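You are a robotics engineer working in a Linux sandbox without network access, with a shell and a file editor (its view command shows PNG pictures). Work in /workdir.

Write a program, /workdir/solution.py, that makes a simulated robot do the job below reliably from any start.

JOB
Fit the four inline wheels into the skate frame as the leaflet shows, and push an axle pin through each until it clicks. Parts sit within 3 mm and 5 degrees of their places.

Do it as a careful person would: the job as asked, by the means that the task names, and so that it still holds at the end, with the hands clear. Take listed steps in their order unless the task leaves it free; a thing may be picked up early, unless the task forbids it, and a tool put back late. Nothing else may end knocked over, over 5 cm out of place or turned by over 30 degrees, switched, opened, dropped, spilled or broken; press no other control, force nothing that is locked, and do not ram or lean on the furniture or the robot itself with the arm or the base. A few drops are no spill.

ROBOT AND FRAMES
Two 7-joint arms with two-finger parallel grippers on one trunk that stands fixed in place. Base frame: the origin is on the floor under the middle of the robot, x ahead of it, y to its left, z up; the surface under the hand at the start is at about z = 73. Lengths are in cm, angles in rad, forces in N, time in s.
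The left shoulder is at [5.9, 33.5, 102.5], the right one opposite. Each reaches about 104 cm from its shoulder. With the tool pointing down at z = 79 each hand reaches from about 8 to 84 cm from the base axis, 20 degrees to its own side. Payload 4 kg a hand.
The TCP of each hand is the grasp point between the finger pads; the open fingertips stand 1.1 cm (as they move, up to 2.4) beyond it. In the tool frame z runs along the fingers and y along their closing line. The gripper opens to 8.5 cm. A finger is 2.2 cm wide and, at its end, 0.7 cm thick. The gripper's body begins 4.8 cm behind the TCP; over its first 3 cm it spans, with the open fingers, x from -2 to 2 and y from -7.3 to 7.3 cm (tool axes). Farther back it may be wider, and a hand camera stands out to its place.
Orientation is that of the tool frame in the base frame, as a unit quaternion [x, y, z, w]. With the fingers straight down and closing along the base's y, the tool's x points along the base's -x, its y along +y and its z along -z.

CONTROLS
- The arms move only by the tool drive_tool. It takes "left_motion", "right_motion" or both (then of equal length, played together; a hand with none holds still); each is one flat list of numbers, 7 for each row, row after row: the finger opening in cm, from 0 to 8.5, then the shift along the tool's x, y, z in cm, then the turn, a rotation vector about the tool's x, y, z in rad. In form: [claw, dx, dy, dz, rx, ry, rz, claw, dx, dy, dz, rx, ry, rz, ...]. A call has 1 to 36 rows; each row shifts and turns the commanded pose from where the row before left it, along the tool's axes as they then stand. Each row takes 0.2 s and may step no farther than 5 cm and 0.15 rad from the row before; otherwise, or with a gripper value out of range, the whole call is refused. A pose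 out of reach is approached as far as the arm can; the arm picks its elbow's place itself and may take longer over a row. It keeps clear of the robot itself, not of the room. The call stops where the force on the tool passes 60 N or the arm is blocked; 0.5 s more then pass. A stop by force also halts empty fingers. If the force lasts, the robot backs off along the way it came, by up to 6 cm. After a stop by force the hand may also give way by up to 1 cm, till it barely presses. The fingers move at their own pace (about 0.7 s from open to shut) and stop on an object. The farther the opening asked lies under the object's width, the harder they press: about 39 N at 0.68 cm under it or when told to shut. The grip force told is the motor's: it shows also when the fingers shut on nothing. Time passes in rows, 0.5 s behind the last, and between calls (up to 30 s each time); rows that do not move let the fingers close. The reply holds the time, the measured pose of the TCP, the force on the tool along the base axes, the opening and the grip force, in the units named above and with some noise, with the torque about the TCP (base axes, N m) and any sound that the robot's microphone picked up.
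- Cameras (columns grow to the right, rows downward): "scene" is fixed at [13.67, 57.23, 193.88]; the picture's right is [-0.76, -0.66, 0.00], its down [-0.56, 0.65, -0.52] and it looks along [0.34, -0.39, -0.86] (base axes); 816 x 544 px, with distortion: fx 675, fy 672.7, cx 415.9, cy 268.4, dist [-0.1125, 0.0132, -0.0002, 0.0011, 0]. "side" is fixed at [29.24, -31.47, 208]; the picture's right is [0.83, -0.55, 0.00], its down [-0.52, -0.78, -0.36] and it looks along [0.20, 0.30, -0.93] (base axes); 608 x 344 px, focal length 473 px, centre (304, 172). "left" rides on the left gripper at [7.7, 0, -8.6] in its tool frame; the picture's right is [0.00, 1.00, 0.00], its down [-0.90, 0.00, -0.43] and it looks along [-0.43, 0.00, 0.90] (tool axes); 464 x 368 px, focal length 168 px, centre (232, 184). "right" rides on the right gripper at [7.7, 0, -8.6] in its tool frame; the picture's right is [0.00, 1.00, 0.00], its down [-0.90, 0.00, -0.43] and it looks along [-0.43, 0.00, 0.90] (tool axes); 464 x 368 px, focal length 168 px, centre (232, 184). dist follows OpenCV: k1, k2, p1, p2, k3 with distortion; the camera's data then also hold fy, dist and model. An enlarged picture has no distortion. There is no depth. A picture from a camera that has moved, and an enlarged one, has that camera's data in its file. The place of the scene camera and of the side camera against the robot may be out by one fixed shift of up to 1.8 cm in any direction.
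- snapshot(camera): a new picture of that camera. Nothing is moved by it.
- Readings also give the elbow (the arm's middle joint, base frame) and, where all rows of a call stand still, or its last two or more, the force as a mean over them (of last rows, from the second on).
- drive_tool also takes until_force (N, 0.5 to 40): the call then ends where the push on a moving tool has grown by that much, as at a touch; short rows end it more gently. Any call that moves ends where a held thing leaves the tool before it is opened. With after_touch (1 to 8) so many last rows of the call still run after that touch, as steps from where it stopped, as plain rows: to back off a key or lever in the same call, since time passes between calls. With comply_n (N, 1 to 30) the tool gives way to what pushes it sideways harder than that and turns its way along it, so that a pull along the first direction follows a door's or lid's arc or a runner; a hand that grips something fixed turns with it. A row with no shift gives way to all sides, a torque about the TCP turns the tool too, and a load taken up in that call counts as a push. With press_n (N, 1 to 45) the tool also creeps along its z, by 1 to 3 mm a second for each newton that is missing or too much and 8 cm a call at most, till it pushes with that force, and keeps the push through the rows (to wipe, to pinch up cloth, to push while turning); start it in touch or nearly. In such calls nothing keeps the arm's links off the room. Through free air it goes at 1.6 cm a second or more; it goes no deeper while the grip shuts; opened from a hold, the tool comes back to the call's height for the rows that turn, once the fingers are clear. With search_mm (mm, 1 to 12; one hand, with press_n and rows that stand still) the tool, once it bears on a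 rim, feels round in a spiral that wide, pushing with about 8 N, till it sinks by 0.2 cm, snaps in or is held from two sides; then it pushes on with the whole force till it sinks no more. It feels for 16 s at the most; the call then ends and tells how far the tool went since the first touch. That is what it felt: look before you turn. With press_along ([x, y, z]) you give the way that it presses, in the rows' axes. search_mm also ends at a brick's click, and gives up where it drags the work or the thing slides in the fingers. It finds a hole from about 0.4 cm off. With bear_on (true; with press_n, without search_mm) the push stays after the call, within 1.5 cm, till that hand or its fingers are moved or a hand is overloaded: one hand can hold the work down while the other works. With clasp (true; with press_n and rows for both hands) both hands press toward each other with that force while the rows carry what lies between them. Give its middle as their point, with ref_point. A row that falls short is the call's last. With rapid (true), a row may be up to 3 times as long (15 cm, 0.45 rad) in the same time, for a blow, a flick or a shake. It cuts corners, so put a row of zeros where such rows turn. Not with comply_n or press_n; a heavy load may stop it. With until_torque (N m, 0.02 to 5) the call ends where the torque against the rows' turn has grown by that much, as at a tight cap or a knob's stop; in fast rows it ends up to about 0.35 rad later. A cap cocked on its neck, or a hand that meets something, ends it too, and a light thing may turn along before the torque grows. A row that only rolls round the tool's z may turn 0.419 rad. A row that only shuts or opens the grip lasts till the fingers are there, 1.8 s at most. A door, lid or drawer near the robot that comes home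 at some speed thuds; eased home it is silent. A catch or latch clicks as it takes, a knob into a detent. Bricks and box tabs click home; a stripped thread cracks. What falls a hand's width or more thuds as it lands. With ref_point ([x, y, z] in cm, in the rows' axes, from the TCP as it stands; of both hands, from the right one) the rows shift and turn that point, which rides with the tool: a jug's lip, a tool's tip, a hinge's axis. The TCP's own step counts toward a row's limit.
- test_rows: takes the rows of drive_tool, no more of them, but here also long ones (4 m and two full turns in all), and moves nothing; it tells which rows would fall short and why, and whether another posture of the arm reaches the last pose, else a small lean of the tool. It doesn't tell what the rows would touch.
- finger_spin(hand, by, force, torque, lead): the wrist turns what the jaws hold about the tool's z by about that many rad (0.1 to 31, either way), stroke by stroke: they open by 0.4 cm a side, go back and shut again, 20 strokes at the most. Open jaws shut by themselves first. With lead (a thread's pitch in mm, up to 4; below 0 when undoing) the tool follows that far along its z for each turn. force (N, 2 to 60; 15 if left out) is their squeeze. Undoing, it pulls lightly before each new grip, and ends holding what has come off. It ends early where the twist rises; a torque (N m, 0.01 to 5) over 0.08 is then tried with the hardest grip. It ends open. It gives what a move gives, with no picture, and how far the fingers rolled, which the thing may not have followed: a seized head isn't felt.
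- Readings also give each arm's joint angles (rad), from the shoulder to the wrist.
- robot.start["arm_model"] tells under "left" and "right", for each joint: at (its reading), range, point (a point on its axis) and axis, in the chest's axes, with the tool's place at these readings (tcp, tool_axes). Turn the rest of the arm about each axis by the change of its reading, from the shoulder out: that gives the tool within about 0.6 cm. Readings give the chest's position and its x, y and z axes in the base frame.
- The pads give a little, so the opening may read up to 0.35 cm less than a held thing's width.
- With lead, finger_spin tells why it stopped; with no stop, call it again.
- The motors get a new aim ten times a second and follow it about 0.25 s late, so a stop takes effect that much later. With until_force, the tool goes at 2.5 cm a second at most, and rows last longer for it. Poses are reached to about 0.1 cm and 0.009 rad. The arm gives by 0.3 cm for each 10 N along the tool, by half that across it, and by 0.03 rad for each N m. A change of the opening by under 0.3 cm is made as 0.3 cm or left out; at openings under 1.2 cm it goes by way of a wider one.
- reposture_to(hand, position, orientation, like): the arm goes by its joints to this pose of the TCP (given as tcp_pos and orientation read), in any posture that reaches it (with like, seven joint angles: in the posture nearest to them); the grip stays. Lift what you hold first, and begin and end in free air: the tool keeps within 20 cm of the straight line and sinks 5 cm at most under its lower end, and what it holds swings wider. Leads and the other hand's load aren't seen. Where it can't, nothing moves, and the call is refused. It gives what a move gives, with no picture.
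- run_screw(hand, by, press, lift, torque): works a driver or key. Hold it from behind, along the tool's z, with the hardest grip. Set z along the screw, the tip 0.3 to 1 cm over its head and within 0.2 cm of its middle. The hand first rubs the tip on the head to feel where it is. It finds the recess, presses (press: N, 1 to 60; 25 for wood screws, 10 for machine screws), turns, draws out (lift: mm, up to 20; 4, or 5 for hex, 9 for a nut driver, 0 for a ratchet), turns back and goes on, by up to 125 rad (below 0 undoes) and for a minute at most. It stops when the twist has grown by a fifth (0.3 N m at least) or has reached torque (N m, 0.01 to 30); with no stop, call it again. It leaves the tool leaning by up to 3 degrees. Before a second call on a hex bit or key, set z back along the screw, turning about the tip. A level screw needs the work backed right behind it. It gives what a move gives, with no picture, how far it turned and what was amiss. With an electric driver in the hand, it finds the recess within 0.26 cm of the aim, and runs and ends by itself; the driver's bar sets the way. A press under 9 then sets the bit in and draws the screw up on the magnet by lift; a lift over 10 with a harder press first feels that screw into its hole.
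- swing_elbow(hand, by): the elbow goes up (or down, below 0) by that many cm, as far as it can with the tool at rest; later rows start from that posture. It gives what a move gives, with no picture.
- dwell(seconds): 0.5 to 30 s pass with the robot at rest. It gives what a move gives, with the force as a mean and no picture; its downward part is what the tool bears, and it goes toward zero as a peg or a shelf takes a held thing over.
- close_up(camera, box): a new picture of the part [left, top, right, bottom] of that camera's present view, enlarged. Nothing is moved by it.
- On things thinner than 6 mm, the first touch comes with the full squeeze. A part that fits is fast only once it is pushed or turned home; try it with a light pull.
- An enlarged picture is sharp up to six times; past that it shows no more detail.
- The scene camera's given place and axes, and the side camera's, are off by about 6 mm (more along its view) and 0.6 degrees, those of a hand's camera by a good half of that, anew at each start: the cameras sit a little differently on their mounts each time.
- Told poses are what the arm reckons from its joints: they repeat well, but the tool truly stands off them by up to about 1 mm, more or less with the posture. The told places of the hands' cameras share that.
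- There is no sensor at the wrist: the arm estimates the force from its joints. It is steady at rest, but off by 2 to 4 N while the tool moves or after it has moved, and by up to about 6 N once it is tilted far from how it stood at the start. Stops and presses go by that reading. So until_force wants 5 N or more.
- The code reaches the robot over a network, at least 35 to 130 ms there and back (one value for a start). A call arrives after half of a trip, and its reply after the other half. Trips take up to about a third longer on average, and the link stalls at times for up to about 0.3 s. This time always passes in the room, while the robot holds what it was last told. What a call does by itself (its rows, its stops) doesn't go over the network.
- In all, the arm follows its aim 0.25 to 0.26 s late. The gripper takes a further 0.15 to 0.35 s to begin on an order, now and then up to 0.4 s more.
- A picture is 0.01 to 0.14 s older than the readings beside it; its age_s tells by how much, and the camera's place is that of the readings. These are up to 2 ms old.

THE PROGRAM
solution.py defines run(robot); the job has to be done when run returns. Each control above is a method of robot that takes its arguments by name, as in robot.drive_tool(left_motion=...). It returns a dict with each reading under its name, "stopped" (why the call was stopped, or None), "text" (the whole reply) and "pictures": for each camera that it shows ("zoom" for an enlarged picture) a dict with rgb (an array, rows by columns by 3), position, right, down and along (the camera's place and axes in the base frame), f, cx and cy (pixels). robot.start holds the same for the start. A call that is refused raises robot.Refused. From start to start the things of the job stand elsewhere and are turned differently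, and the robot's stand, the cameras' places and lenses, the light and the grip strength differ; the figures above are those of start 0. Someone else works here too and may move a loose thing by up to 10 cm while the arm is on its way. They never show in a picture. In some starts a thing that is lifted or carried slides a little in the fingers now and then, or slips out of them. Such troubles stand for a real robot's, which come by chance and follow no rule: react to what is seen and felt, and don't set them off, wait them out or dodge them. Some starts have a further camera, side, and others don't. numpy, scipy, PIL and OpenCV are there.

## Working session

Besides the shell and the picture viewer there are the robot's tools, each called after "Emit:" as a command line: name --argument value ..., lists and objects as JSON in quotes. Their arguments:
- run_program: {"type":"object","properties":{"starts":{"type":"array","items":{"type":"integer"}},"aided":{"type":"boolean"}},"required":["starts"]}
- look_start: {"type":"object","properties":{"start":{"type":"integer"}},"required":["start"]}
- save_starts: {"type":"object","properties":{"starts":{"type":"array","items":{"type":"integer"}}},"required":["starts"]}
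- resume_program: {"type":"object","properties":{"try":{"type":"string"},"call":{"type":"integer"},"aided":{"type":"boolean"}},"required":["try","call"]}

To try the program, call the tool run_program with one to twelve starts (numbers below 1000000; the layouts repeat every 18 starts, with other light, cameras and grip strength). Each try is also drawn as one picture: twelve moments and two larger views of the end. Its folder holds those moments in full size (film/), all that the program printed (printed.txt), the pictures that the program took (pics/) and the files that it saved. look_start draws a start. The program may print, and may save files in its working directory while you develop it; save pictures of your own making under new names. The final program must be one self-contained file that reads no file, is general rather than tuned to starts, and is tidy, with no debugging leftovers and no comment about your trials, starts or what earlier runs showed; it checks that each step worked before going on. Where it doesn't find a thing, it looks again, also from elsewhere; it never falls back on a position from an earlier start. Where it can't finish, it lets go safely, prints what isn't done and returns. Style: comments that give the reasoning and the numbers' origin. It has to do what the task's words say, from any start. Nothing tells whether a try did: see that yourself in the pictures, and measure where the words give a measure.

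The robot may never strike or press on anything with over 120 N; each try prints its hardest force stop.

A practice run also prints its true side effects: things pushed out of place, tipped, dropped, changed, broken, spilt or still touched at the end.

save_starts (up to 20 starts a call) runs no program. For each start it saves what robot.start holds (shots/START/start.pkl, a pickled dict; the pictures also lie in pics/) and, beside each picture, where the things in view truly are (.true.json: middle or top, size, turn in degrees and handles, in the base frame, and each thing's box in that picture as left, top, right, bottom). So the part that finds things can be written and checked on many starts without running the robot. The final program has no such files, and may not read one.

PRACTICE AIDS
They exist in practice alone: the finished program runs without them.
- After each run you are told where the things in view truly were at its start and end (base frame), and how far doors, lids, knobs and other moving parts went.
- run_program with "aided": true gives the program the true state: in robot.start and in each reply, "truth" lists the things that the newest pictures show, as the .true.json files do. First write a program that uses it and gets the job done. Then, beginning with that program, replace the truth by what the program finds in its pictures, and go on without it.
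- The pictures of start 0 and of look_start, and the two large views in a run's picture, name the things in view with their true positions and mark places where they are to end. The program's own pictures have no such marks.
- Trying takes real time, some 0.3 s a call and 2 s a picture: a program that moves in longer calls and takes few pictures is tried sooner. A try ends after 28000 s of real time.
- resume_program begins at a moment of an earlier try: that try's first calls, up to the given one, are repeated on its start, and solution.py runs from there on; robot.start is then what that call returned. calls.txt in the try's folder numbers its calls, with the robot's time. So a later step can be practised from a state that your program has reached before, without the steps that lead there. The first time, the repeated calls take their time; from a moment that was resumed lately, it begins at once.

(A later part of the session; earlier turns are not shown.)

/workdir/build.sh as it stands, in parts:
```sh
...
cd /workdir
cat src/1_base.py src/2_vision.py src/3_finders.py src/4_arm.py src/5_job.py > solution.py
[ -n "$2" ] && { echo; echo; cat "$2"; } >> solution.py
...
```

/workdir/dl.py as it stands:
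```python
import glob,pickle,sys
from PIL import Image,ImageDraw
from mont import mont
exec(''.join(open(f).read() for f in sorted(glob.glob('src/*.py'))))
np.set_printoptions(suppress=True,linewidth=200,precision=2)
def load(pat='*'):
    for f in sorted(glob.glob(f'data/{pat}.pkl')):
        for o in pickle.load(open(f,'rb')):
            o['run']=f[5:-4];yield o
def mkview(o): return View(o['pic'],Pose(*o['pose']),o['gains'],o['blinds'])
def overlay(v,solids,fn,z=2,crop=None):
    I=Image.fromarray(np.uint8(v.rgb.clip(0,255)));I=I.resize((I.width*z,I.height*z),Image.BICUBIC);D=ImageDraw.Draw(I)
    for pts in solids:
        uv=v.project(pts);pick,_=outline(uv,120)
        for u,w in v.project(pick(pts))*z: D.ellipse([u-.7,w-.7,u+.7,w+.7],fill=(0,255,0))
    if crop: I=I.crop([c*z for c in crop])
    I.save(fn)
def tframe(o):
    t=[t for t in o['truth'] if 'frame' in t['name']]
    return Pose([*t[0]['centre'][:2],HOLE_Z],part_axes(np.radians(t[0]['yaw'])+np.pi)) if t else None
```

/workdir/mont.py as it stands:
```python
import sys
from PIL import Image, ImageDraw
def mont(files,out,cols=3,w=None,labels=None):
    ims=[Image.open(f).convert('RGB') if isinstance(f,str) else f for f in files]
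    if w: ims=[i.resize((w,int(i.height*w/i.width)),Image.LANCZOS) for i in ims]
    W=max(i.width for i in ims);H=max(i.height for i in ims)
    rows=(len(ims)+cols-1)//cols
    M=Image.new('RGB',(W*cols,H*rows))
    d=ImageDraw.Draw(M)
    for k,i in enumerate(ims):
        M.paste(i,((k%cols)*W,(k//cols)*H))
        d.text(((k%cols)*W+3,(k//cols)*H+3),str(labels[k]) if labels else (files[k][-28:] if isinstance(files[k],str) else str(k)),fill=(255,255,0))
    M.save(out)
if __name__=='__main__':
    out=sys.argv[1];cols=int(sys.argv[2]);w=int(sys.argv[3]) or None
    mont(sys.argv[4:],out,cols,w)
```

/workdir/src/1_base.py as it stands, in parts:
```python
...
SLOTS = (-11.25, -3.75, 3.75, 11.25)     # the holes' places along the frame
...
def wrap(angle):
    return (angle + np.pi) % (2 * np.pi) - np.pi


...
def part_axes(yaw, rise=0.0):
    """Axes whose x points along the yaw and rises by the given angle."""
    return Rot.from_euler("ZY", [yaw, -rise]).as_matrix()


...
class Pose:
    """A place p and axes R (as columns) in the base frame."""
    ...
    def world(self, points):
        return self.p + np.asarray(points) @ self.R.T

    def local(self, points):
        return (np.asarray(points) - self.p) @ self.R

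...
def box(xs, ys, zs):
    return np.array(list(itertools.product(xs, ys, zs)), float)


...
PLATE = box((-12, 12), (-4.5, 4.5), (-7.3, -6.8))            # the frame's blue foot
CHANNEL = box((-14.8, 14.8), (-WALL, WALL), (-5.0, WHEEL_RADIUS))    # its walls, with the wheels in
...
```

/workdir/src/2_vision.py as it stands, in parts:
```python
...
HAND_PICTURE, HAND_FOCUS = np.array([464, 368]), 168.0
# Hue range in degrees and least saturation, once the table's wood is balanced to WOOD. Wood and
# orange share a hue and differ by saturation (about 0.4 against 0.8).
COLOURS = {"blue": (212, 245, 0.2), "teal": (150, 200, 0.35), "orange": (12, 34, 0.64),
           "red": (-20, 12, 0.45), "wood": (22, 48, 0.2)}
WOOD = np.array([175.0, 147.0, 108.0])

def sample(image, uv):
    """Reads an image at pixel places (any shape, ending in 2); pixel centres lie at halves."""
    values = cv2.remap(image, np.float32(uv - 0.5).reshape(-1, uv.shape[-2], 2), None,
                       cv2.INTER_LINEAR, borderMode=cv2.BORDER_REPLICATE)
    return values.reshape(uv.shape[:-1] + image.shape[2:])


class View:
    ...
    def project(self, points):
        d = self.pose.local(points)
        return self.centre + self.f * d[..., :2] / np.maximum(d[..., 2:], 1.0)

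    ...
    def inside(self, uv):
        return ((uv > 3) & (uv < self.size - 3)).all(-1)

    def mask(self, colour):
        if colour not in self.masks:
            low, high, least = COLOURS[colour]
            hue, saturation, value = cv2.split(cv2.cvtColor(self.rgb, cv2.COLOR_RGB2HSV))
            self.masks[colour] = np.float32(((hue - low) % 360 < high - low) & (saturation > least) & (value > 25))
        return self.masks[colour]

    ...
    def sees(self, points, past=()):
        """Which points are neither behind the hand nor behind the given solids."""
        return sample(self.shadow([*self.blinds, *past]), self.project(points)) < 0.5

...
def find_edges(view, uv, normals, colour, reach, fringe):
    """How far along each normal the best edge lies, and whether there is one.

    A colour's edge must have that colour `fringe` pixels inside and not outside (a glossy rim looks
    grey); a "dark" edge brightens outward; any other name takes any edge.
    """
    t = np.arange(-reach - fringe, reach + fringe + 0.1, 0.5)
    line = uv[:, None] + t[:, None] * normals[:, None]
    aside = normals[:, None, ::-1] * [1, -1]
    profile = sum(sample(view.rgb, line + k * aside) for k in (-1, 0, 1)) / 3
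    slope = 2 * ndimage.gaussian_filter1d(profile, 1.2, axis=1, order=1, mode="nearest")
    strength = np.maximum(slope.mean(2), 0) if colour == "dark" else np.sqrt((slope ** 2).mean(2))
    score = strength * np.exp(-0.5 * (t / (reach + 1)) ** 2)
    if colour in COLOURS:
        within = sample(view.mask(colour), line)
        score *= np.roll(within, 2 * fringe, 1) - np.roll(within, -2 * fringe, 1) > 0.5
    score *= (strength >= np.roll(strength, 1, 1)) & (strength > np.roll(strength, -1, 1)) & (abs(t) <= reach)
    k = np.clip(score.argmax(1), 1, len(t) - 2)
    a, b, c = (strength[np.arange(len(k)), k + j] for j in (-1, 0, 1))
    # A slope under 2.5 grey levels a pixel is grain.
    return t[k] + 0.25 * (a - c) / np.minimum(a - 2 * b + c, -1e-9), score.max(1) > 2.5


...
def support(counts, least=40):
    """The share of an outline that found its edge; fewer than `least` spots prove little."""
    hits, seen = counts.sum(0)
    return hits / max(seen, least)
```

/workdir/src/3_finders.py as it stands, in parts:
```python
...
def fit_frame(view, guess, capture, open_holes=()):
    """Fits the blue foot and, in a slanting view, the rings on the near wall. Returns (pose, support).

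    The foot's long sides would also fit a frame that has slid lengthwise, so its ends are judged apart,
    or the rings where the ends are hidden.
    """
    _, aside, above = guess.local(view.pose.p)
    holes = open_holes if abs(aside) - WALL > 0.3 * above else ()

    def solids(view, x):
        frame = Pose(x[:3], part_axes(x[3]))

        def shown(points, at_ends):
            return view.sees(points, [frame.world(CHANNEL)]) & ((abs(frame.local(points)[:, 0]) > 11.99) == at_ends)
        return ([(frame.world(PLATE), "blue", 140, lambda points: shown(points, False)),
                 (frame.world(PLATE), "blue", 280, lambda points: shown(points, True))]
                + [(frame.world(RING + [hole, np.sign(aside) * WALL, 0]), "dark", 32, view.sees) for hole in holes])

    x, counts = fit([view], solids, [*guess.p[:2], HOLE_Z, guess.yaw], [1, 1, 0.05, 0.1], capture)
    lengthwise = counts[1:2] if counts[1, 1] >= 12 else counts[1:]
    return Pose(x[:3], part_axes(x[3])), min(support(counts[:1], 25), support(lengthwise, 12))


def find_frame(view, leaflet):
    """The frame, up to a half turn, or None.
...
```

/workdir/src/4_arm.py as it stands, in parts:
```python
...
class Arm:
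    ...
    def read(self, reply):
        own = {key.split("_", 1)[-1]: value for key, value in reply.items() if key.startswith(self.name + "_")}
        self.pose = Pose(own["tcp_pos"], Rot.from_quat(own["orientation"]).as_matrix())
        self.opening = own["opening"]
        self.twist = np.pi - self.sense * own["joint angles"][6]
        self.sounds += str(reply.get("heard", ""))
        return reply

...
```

View /workdir/v/c.png

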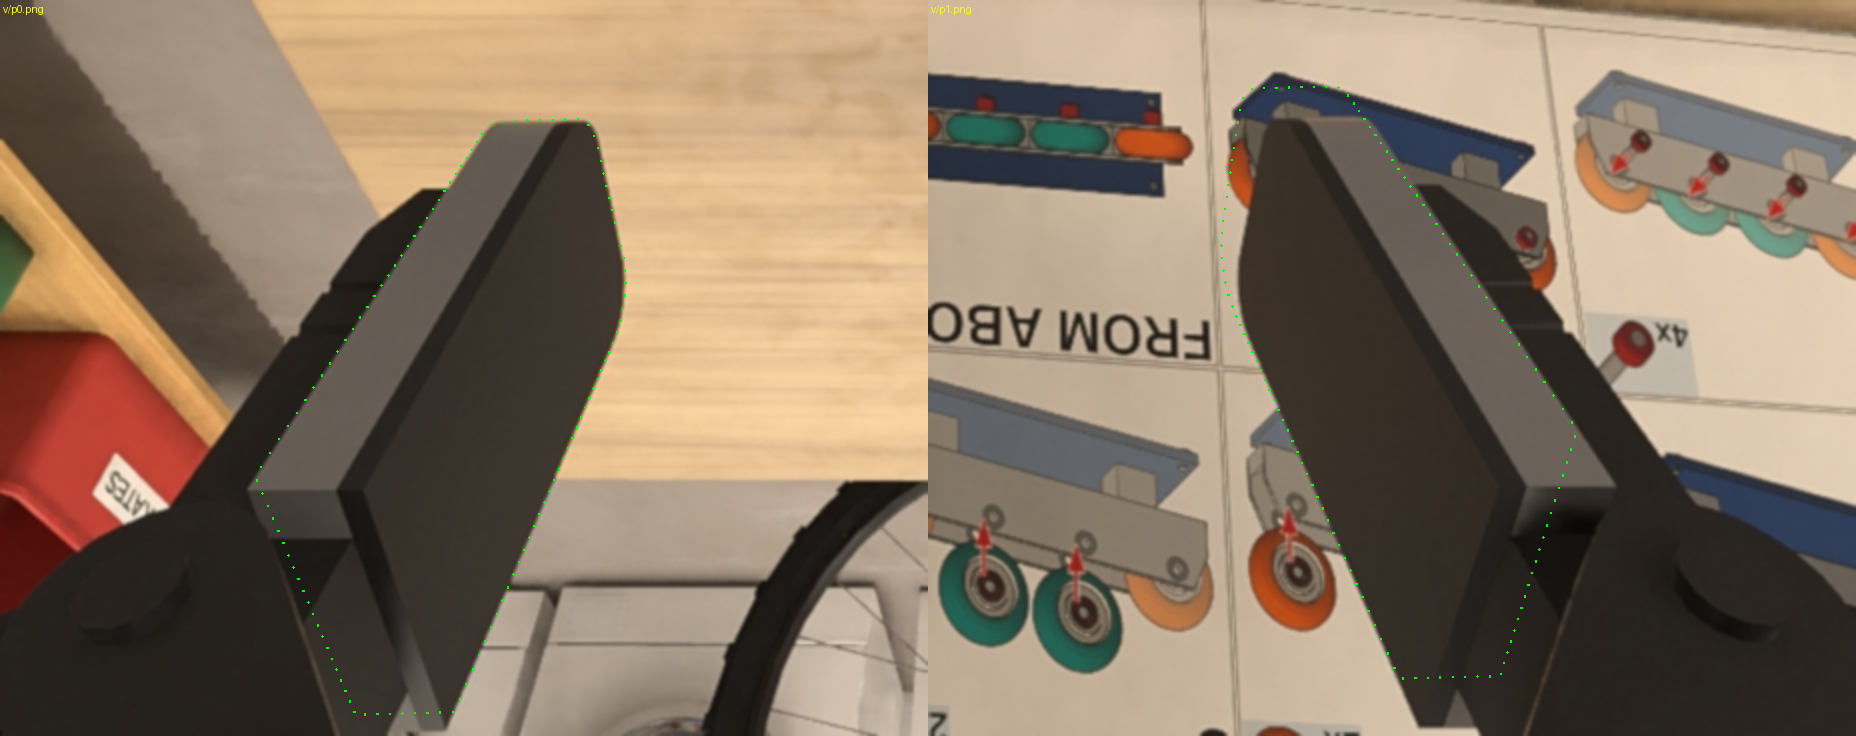

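```bash
cd /workdir && python3 - <<'E'
p='src/2_vision.py'
s=open(p).read()
s=s.replace('''# Hue range in degrees and least saturation, once the table's wood is balanced to WOOD. Wood and
# orange share a hue and differ by saturation (about 0.4 against 0.8).
COLOURS = {"blue": (212, 245, 0.2), "teal": (150, 200, 0.35), "orange": (12, 34, 0.64),
           "red": (-20, 12, 0.45), "wood": (22, 48, 0.2)}
''','''# Ranges of hue in degrees and of saturation, once the table's wood is balanced to WOOD. Wood and
# orange share a hue and differ by saturation (about 0.4 against 0.8).
COLOURS = {"blue": (212, 245, 0.2, 1), "teal": (150, 200, 0.35, 1), "orange": (12, 34, 0.64, 1),
           "red": (-20, 12, 0.45, 1), "wood": (22, 48, 0.2, 0.64)}
''')
s=s.replace('''            low, high, least = COLOURS[colour]
            hue, saturation, value = cv2.split(cv2.cvtColor(self.rgb, cv2.COLOR_RGB2HSV))
            self.masks[colour] = np.float32(((hue - low) % 360 < high - low) & (saturation > least) & (value > 25))
''','''            low, high, least, most = COLOURS[colour]
            hue, saturation, value = cv2.split(cv2.cvtColor(self.rgb, cv2.COLOR_RGB2HSV))
            self.masks[colour] = np.float32(((hue - low) % 360 < high - low) & (value > 25)
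                                            & (saturation > least) & (saturation <= most))
''')
s=s.replace('''        within = sample(view.mask(colour), line)
''','''        within = sample(view.mask(colour), line)
        if colour == "blue":        # glare and screws rob the foot of its colour; there the wood outside it will do
            within -= sample(view.mask("wood"), line)
''')
open(p,'w').write(s)
p='src/3_finders.py'
s=open(p).read()
s=s.replace('''        return ([(frame.world(PLATE), "blue", 140, lambda points: shown(points, False)),
                 (frame.world(PLATE), "blue", 280, lambda points: shown(points, True))]''','''        return ([(frame.world(PLATE), "blue", 240, lambda points: shown(points, False)),
                 (frame.world(PLATE), "blue", 400, lambda points: shown(points, True))]''')
s=s.replace('''    lengthwise = counts[1:2] if counts[1, 1] >= 12 else counts[1:]
    return Pose(x[:3], part_axes(x[3])), min(support(counts[:1], 25), support(lengthwise, 12))
''','''    frame = Pose(x[:3], part_axes(x[3]))
    face = frame.world(box(np.arange(-11.7, 12, 0.6), np.arange(-4.2, 4.3, 0.4), PLATE[-1:, 2]))
    uv = view.project(face)
    wood = sample(view.mask("wood"), uv)[view.inside(uv) & view.sees(face, [frame.world(CHANNEL)])]
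    lengthwise = counts[1:2] if counts[1, 1] >= 10 else counts[1:]
    global DBG; DBG = counts, wood.sum() / max(len(wood), 1)
    return frame, min(support(counts[:1], 15), support(lengthwise, 10), 1 - 4 * wood.sum() / max(len(wood), 1))
''')
open(p,'w').write(s)
E
cat > tf.py <<'E'
exec(open('dl.py').read())
from multiprocessing import Pool
def job(o):
    v=mkview(o);t=tframe(o);L=Pose(*o['leaflet']);rng=np.random.default_rng(o['k']);res={}
    holes=[h for h in SLOTS if h not in o['pins_in']]
    def err(f): return t.local(f.p)[:2],np.degrees(wrap(2*(f.yaw-t.yaw))/2)
    f,s=fit_frame(v,Pose(t.p+[*rng.normal(0,.15,2),0],part_axes(t.yaw+rng.normal(0,.005))),.6,holes);res['true']=(s,*err(f),DBG)
    res['false']=[]
    for d in([1.5,0],[-1.5,0],[4,0],[-4,0],[7.5,0],[-7.5,0],[0,1.5],[0,-3],[0,7],[0,-7],[0,5.5],[0,-5.5]):
        f,s=fit_frame(v,Pose(t.world([*d,0]),t.R),.6,holes)
        if np.abs(err(f)[0]).max()>.6: res['false'].append((s,d,DBG))
    if o['kind']=='snapshot':
        f=find_frame(v,L);res['find']=f and err(f)
    return o['run'],o['k'],o['who'],o['who2'],res
if __name__=='__main__':
    O=[];seen=set()
    for o in load(sys.argv[1] if len(sys.argv)>1 else '*'):
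        key=(o['run'].split('_')[1],tuple(np.round(o['tool'][0]/2)),o['kind'],len(o['wheels_in']))
        if o['who'] in('see_frame','overviews','survey') and tframe(o) and key not in seen and not(o['run']=='020_start7' and o['hand']=='right'): O.append(o);seen.add(key)
    R=Pool(2).map(job,O);print(len(R))
    for run,k,w,w2,r in R:
        s,e,a,dbg=r['true'];tag=f'{run} #{k} {w}/{w2}'
        if w=='see_frame' and(s<.65 or abs(e[0])>.25 or abs(e[1])>.17 or abs(a)>.8): print('WEAK',tag,round(s,2),e,round(a,1),dbg[0].tolist(),round(dbg[1],2))
        for s,d,dbg in r['false']:
            if s>.45: print('FALSE',tag,round(s,2),d,dbg[0].tolist(),round(dbg[1],2))
        if 'find' in r and(r['find'] is None or np.abs(r['find'][0]).max()>.5): print('FIND',tag,r['find'],round(r['true'][0],2))
E
time python3 tf.py
```

```text
196
FALSE 017_start1 #57 see_frame/seat_wheel 0.45 [-1.5, 0] [[130, 130], [5, 11]] 0.0
FALSE 017_start1 #83 see_frame/seat_wheel 0.58 [1.5, 0] [[98, 98], [11, 19]] 0.0
FALSE 017_start1 #102 see_frame/over_frame 0.48 [1.5, 0] [[168, 173], [10, 21]] 0.02
FALSE 017_start1 #104 see_frame/seat_wheel 0.56 [1.5, 0] [[158, 158], [10, 18]] 0.0
FALSE 017_start9 #69 see_frame/over_frame 0.53 [0, -5.5] [[9, 17], [19, 27]] 0.03
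FALSE 017_start9 #91 see_frame/over_frame 0.63 [0, -7] [[65, 65], [25, 29]] 0.09
FALSE 017_start9 #93 see_frame/seat_wheel 0.47 [-1.5, 0] [[160, 160], [9, 19]] 0.0
FIND 017_start9 #113 overviews/next_part None 0.0
FALSE 018_start1 #39 see_frame/over_frame 0.59 [0, 7] [[31, 31], [24, 32]] 0.1
FALSE 018_start1 #93 see_frame/seat_wheel 0.5 [1.5, 0] [[98, 98], [9, 18]] 0.0
FALSE 018_start1 #115 see_frame/over_frame 0.6 [1.5, 0] [[168, 171], [12, 20]] 0.02
FALSE 018_start1 #117 see_frame/seat_wheel 0.61 [1.5, 0] [[156, 156], [11, 18]] 0.0
FALSE 018_start1 #151 see_frame/over_frame 0.69 [0, 7] [[76, 80], [34, 41]] 0.08
FALSE 018_start1 #151 see_frame/over_frame 0.69 [0, 5.5] [[76, 80], [34, 41]] 0.08
FALSE 018_start2 #35 see_frame/seat_wheel 0.5 [1.5, 0] [[138, 138], [5, 10]] 0.0
FALSE 018_start2 #80 see_frame/over_frame 0.54 [0, -7] [[67, 67], [27, 31]] 0.12
FALSE 018_start2 #105 see_frame/over_frame 0.52 [-1.5, 0] [[114, 114], [12, 23]] 0.0
FALSE 018_start2 #107 see_frame/seat_wheel 0.5 [-1.5, 0] [[102, 102], [11, 22]] 0.0
FALSE 018_start2 #141 see_frame/over_frame 0.87 [4, 0] [[111, 111], [20, 23]] 0.0
FALSE 018_start2 #141 see_frame/over_frame 0.94 [0, 5.5] [[64, 68], [20, 20]] 0.0
FALSE 018_start4 #59 see_frame/seat_wheel 0.6 [-1.5, 0] [[131, 131], [6, 10]] 0.0
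FALSE 018_start4 #66 see_frame/is_seated 0.5 [-1.5, 0] [[130, 130], [5, 9]] 0.0
FALSE 018_start4 #67 overviews/<genexpr> 0.5 [-1.5, 0] [[129, 129], [5, 9]] 0.0
FALSE 018_start4 #84 see_frame/over_frame 0.46 [1.5, 0] [[111, 111], [11, 24]] 0.0
FALSE 018_start4 #86 see_frame/seat_wheel 0.48 [1.5, 0] [[96, 96], [10, 21]] 0.0
FALSE 018_start4 #110 see_frame/seat_wheel 0.5 [1.5, 0] [[154, 154], [9, 18]] 0.0
FALSE 018_start4 #141 see_frame/over_frame 0.83 [0, 7] [[75, 80], [42, 43]] 0.04
FALSE 018_start4 #141 see_frame/over_frame 0.83 [0, 5.5] [[75, 80], [42, 43]] 0.04
FALSE 020_start0 #46 see_frame/over_frame 0.58 [1.5, 0] [[140, 140], [7, 12]] 0.0
FALSE 020_start0 #48 see_frame/seat_wheel 0.5 [1.5, 0] [[131, 131], [5, 10]] 0.0
FALSE 020_start0 #55 see_frame/is_seated 0.6 [1.5, 0] [[126, 126], [6, 10]] 0.0
WEAK 020_start0 #73 see_frame/over_frame 0.6 [-0.02  0.05] -0.1 [[109, 109], [6, 6]] 0.0
WEAK 020_start0 #80 see_frame/over_frame 0.6 [0.01 0.03] -0.0 [[108, 108], [6, 6]] 0.0
FALSE 020_start0 #97 overviews/next_part 0.92 [0, 7] [[77, 84], [27, 28]] 0.0
FALSE 020_start0 #97 overviews/next_part 0.61 [0, -7] [[75, 85], [24, 31]] 0.1
FALSE 020_start0 #97 overviews/next_part 0.92 [0, 5.5] [[77, 84], [27, 28]] 0.0
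FALSE 020_start0 #97 overviews/next_part 0.6 [0, -5.5] [[72, 85], [25, 32]] 0.1
FIND 020_start0 #97 overviews/next_part (array([0.11, 6.29]), np.float64(0.035426333713876074)) 0.88
FALSE 020_start1 #37 see_frame/over_frame 0.46 [0, -7] [[25, 30], [22, 35]] 0.14
FALSE 020_start1 #37 see_frame/over_frame 0.53 [0, -5.5] [[27, 30], [21, 33]] 0.12
FALSE 020_start1 #61 see_frame/seat_wheel 0.6 [-1.5, 0] [[130, 130], [6, 10]] 0.0
FALSE 020_start1 #63 overviews/<genexpr> 0.51 [0, 7] [[72, 72], [9, 11]] 0.12
FALSE 020_start1 #106 see_frame/over_frame 0.48 [1.5, 0] [[114, 114], [11, 23]] 0.0
FALSE 020_start1 #108 see_frame/seat_wheel 0.58 [1.5, 0] [[99, 99], [11, 19]] 0.0
FALSE 020_start1 #128 see_frame/over_frame 0.57 [1.5, 0] [[168, 173], [12, 21]] 0.02
FALSE 020_start1 #130 see_frame/seat_wheel 0.5 [1.5, 0] [[158, 158], [9, 18]] 0.0
FALSE 020_start1 #163 see_frame/over_frame 0.51 [0, 5.5] [[40, 79], [30, 39]] 0.0
FALSE 020_start1 #164 overviews/<genexpr> 0.62 [0, 5.5] [[49, 79], [34, 37]] 0.0
FIND 020_start1 #164 overviews/<genexpr> None 0.85
FALSE 020_start1 #204 see_frame/over_frame 0.71 [0, 5.5] [[58, 82], [25, 35]] 0.0
FALSE 020_start1 #205 overviews/<genexpr> 0.74 [0, 5.5] [[62, 82], [25, 34]] 0.0
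FIND 020_start1 #205 overviews/<genexpr> (array([-0.17,  5.92]), np.float64(-0.5617223000977822)) 0.65
FALSE 020_start1 #246 see_frame/over_frame 0.69 [0, 5.5] [[58, 84], [30, 32]] 0.0
FALSE 020_start1 #369 see_frame/over_frame 0.73 [0, 5.5] [[58, 79], [30, 39]] 0.0
FALSE 020_start1 #378 see_frame/click_pin 0.72 [0, 5.5] [[57, 79], [28, 39]] 0.0
FALSE 020_start3 #38 see_frame/seat_wheel 0.5 [1.5, 0] [[132, 132], [5, 10]] 0.0
FALSE 020_start3 #40 overviews/<genexpr> 0.45 [1.5, 0] [[140, 140], [5, 11]] 0.0
FALSE 020_start3 #54 see_frame/is_seated 0.6 [1.5, 0] [[130, 130], [6, 10]] 0.0
FALSE 020_start3 #71 see_frame/over_frame 0.61 [0, -7] [[32, 32], [21, 30]] 0.1
FALSE 020_start3 #73 see_frame/seat_wheel 0.57 [-1.5, 0] [[28, 28], [12, 21]] 0.0
FALSE 020_start3 #78 overviews/next_part 0.63 [0, 7] [[12, 19], [17, 18]] 0.0
FALSE 020_start3 #78 overviews/next_part 0.87 [0, -7] [[20, 23], [17, 18]] 0.02
FALSE 020_start3 #78 overviews/next_part 0.7 [0, 5.5] [[14, 20], [17, 18]] 0.0
FALSE 020_start3 #78 overviews/next_part 0.8 [0, -5.5] [[16, 20], [17, 18]] 0.0
FIND 020_start3 #78 overviews/next_part None 1.0
FALSE 020_start5 #45 see_frame/over_frame 0.5 [1.5, 0] [[141, 141], [6, 12]] 0.0
FALSE 020_start5 #47 see_frame/seat_wheel 0.55 [1.5, 0] [[132, 132], [6, 11]] 0.0
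FALSE 020_start5 #49 overviews/<genexpr> 0.5 [-4, 0] [[147, 171], [5, 9]] 0.07
FALSE 020_start5 #49 overviews/<genexpr> 0.84 [0, -7] [[73, 73], [11, 11]] 0.04
FALSE 020_start5 #100 see_frame/over_frame 0.5 [-1.5, 0] [[120, 120], [5, 10]] 0.0
FALSE 020_start5 #102 see_frame/seat_wheel 0.5 [-1.5, 0] [[114, 114], [5, 8]] 0.0
FALSE 020_start6 #59 see_frame/over_frame 0.53 [1.5, 0] [[17, 17], [8, 15]] 0.0
FALSE 020_start6 #59 see_frame/over_frame 0.64 [0, -7] [[38, 38], [10, 12]] 0.09
FALSE 020_start6 #61 see_frame/seat_wheel 0.47 [1.5, 0] [[7, 7], [9, 17]] 0.0
FALSE 020_start6 #61 see_frame/seat_wheel 0.48 [0, 7] [[33, 33], [8, 14]] 0.13
FALSE 020_start6 #63 overviews/<genexpr> 0.78 [0, -7] [[24, 24], [9, 11]] 0.06
FALSE 020_start6 #63 overviews/<genexpr> 0.8 [0, -5.5] [[24, 24], [9, 10]] 0.05
FIND 020_start6 #63 overviews/<genexpr> None 1.0
FIND 020_start6 #70 overviews/<genexpr> None 0.3
WEAK 020_start6 #90 see_frame/over_frame 0.4 [0.11 0.07] 0.3 [[94, 94], [4, 4]] 0.0
FALSE 020_start7 #35 see_frame/seat_wheel 0.57 [1.5, 0] [[39, 39], [12, 21]] 0.0
FALSE 020_start7 #42 see_frame/is_seated 0.55 [1.5, 0] [[156, 156], [11, 20]] 0.0
FALSE 020_start7 #58 see_frame/seat_wheel 0.45 [-1.5, 0] [[131, 131], [5, 11]] 0.0
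FALSE 020_start7 #81 see_frame/seat_wheel 0.55 [1.5, 0] [[99, 99], [11, 20]] 0.0
FALSE 020_start7 #102 see_frame/over_frame 0.45 [1.5, 0] [[169, 172], [10, 22]] 0.01
FALSE 020_start7 #104 see_frame/seat_wheel 0.56 [1.5, 0] [[156, 156], [10, 18]] 0.0
real	1m14.896s
user	1m55.420s
sys	0m0.658s
```

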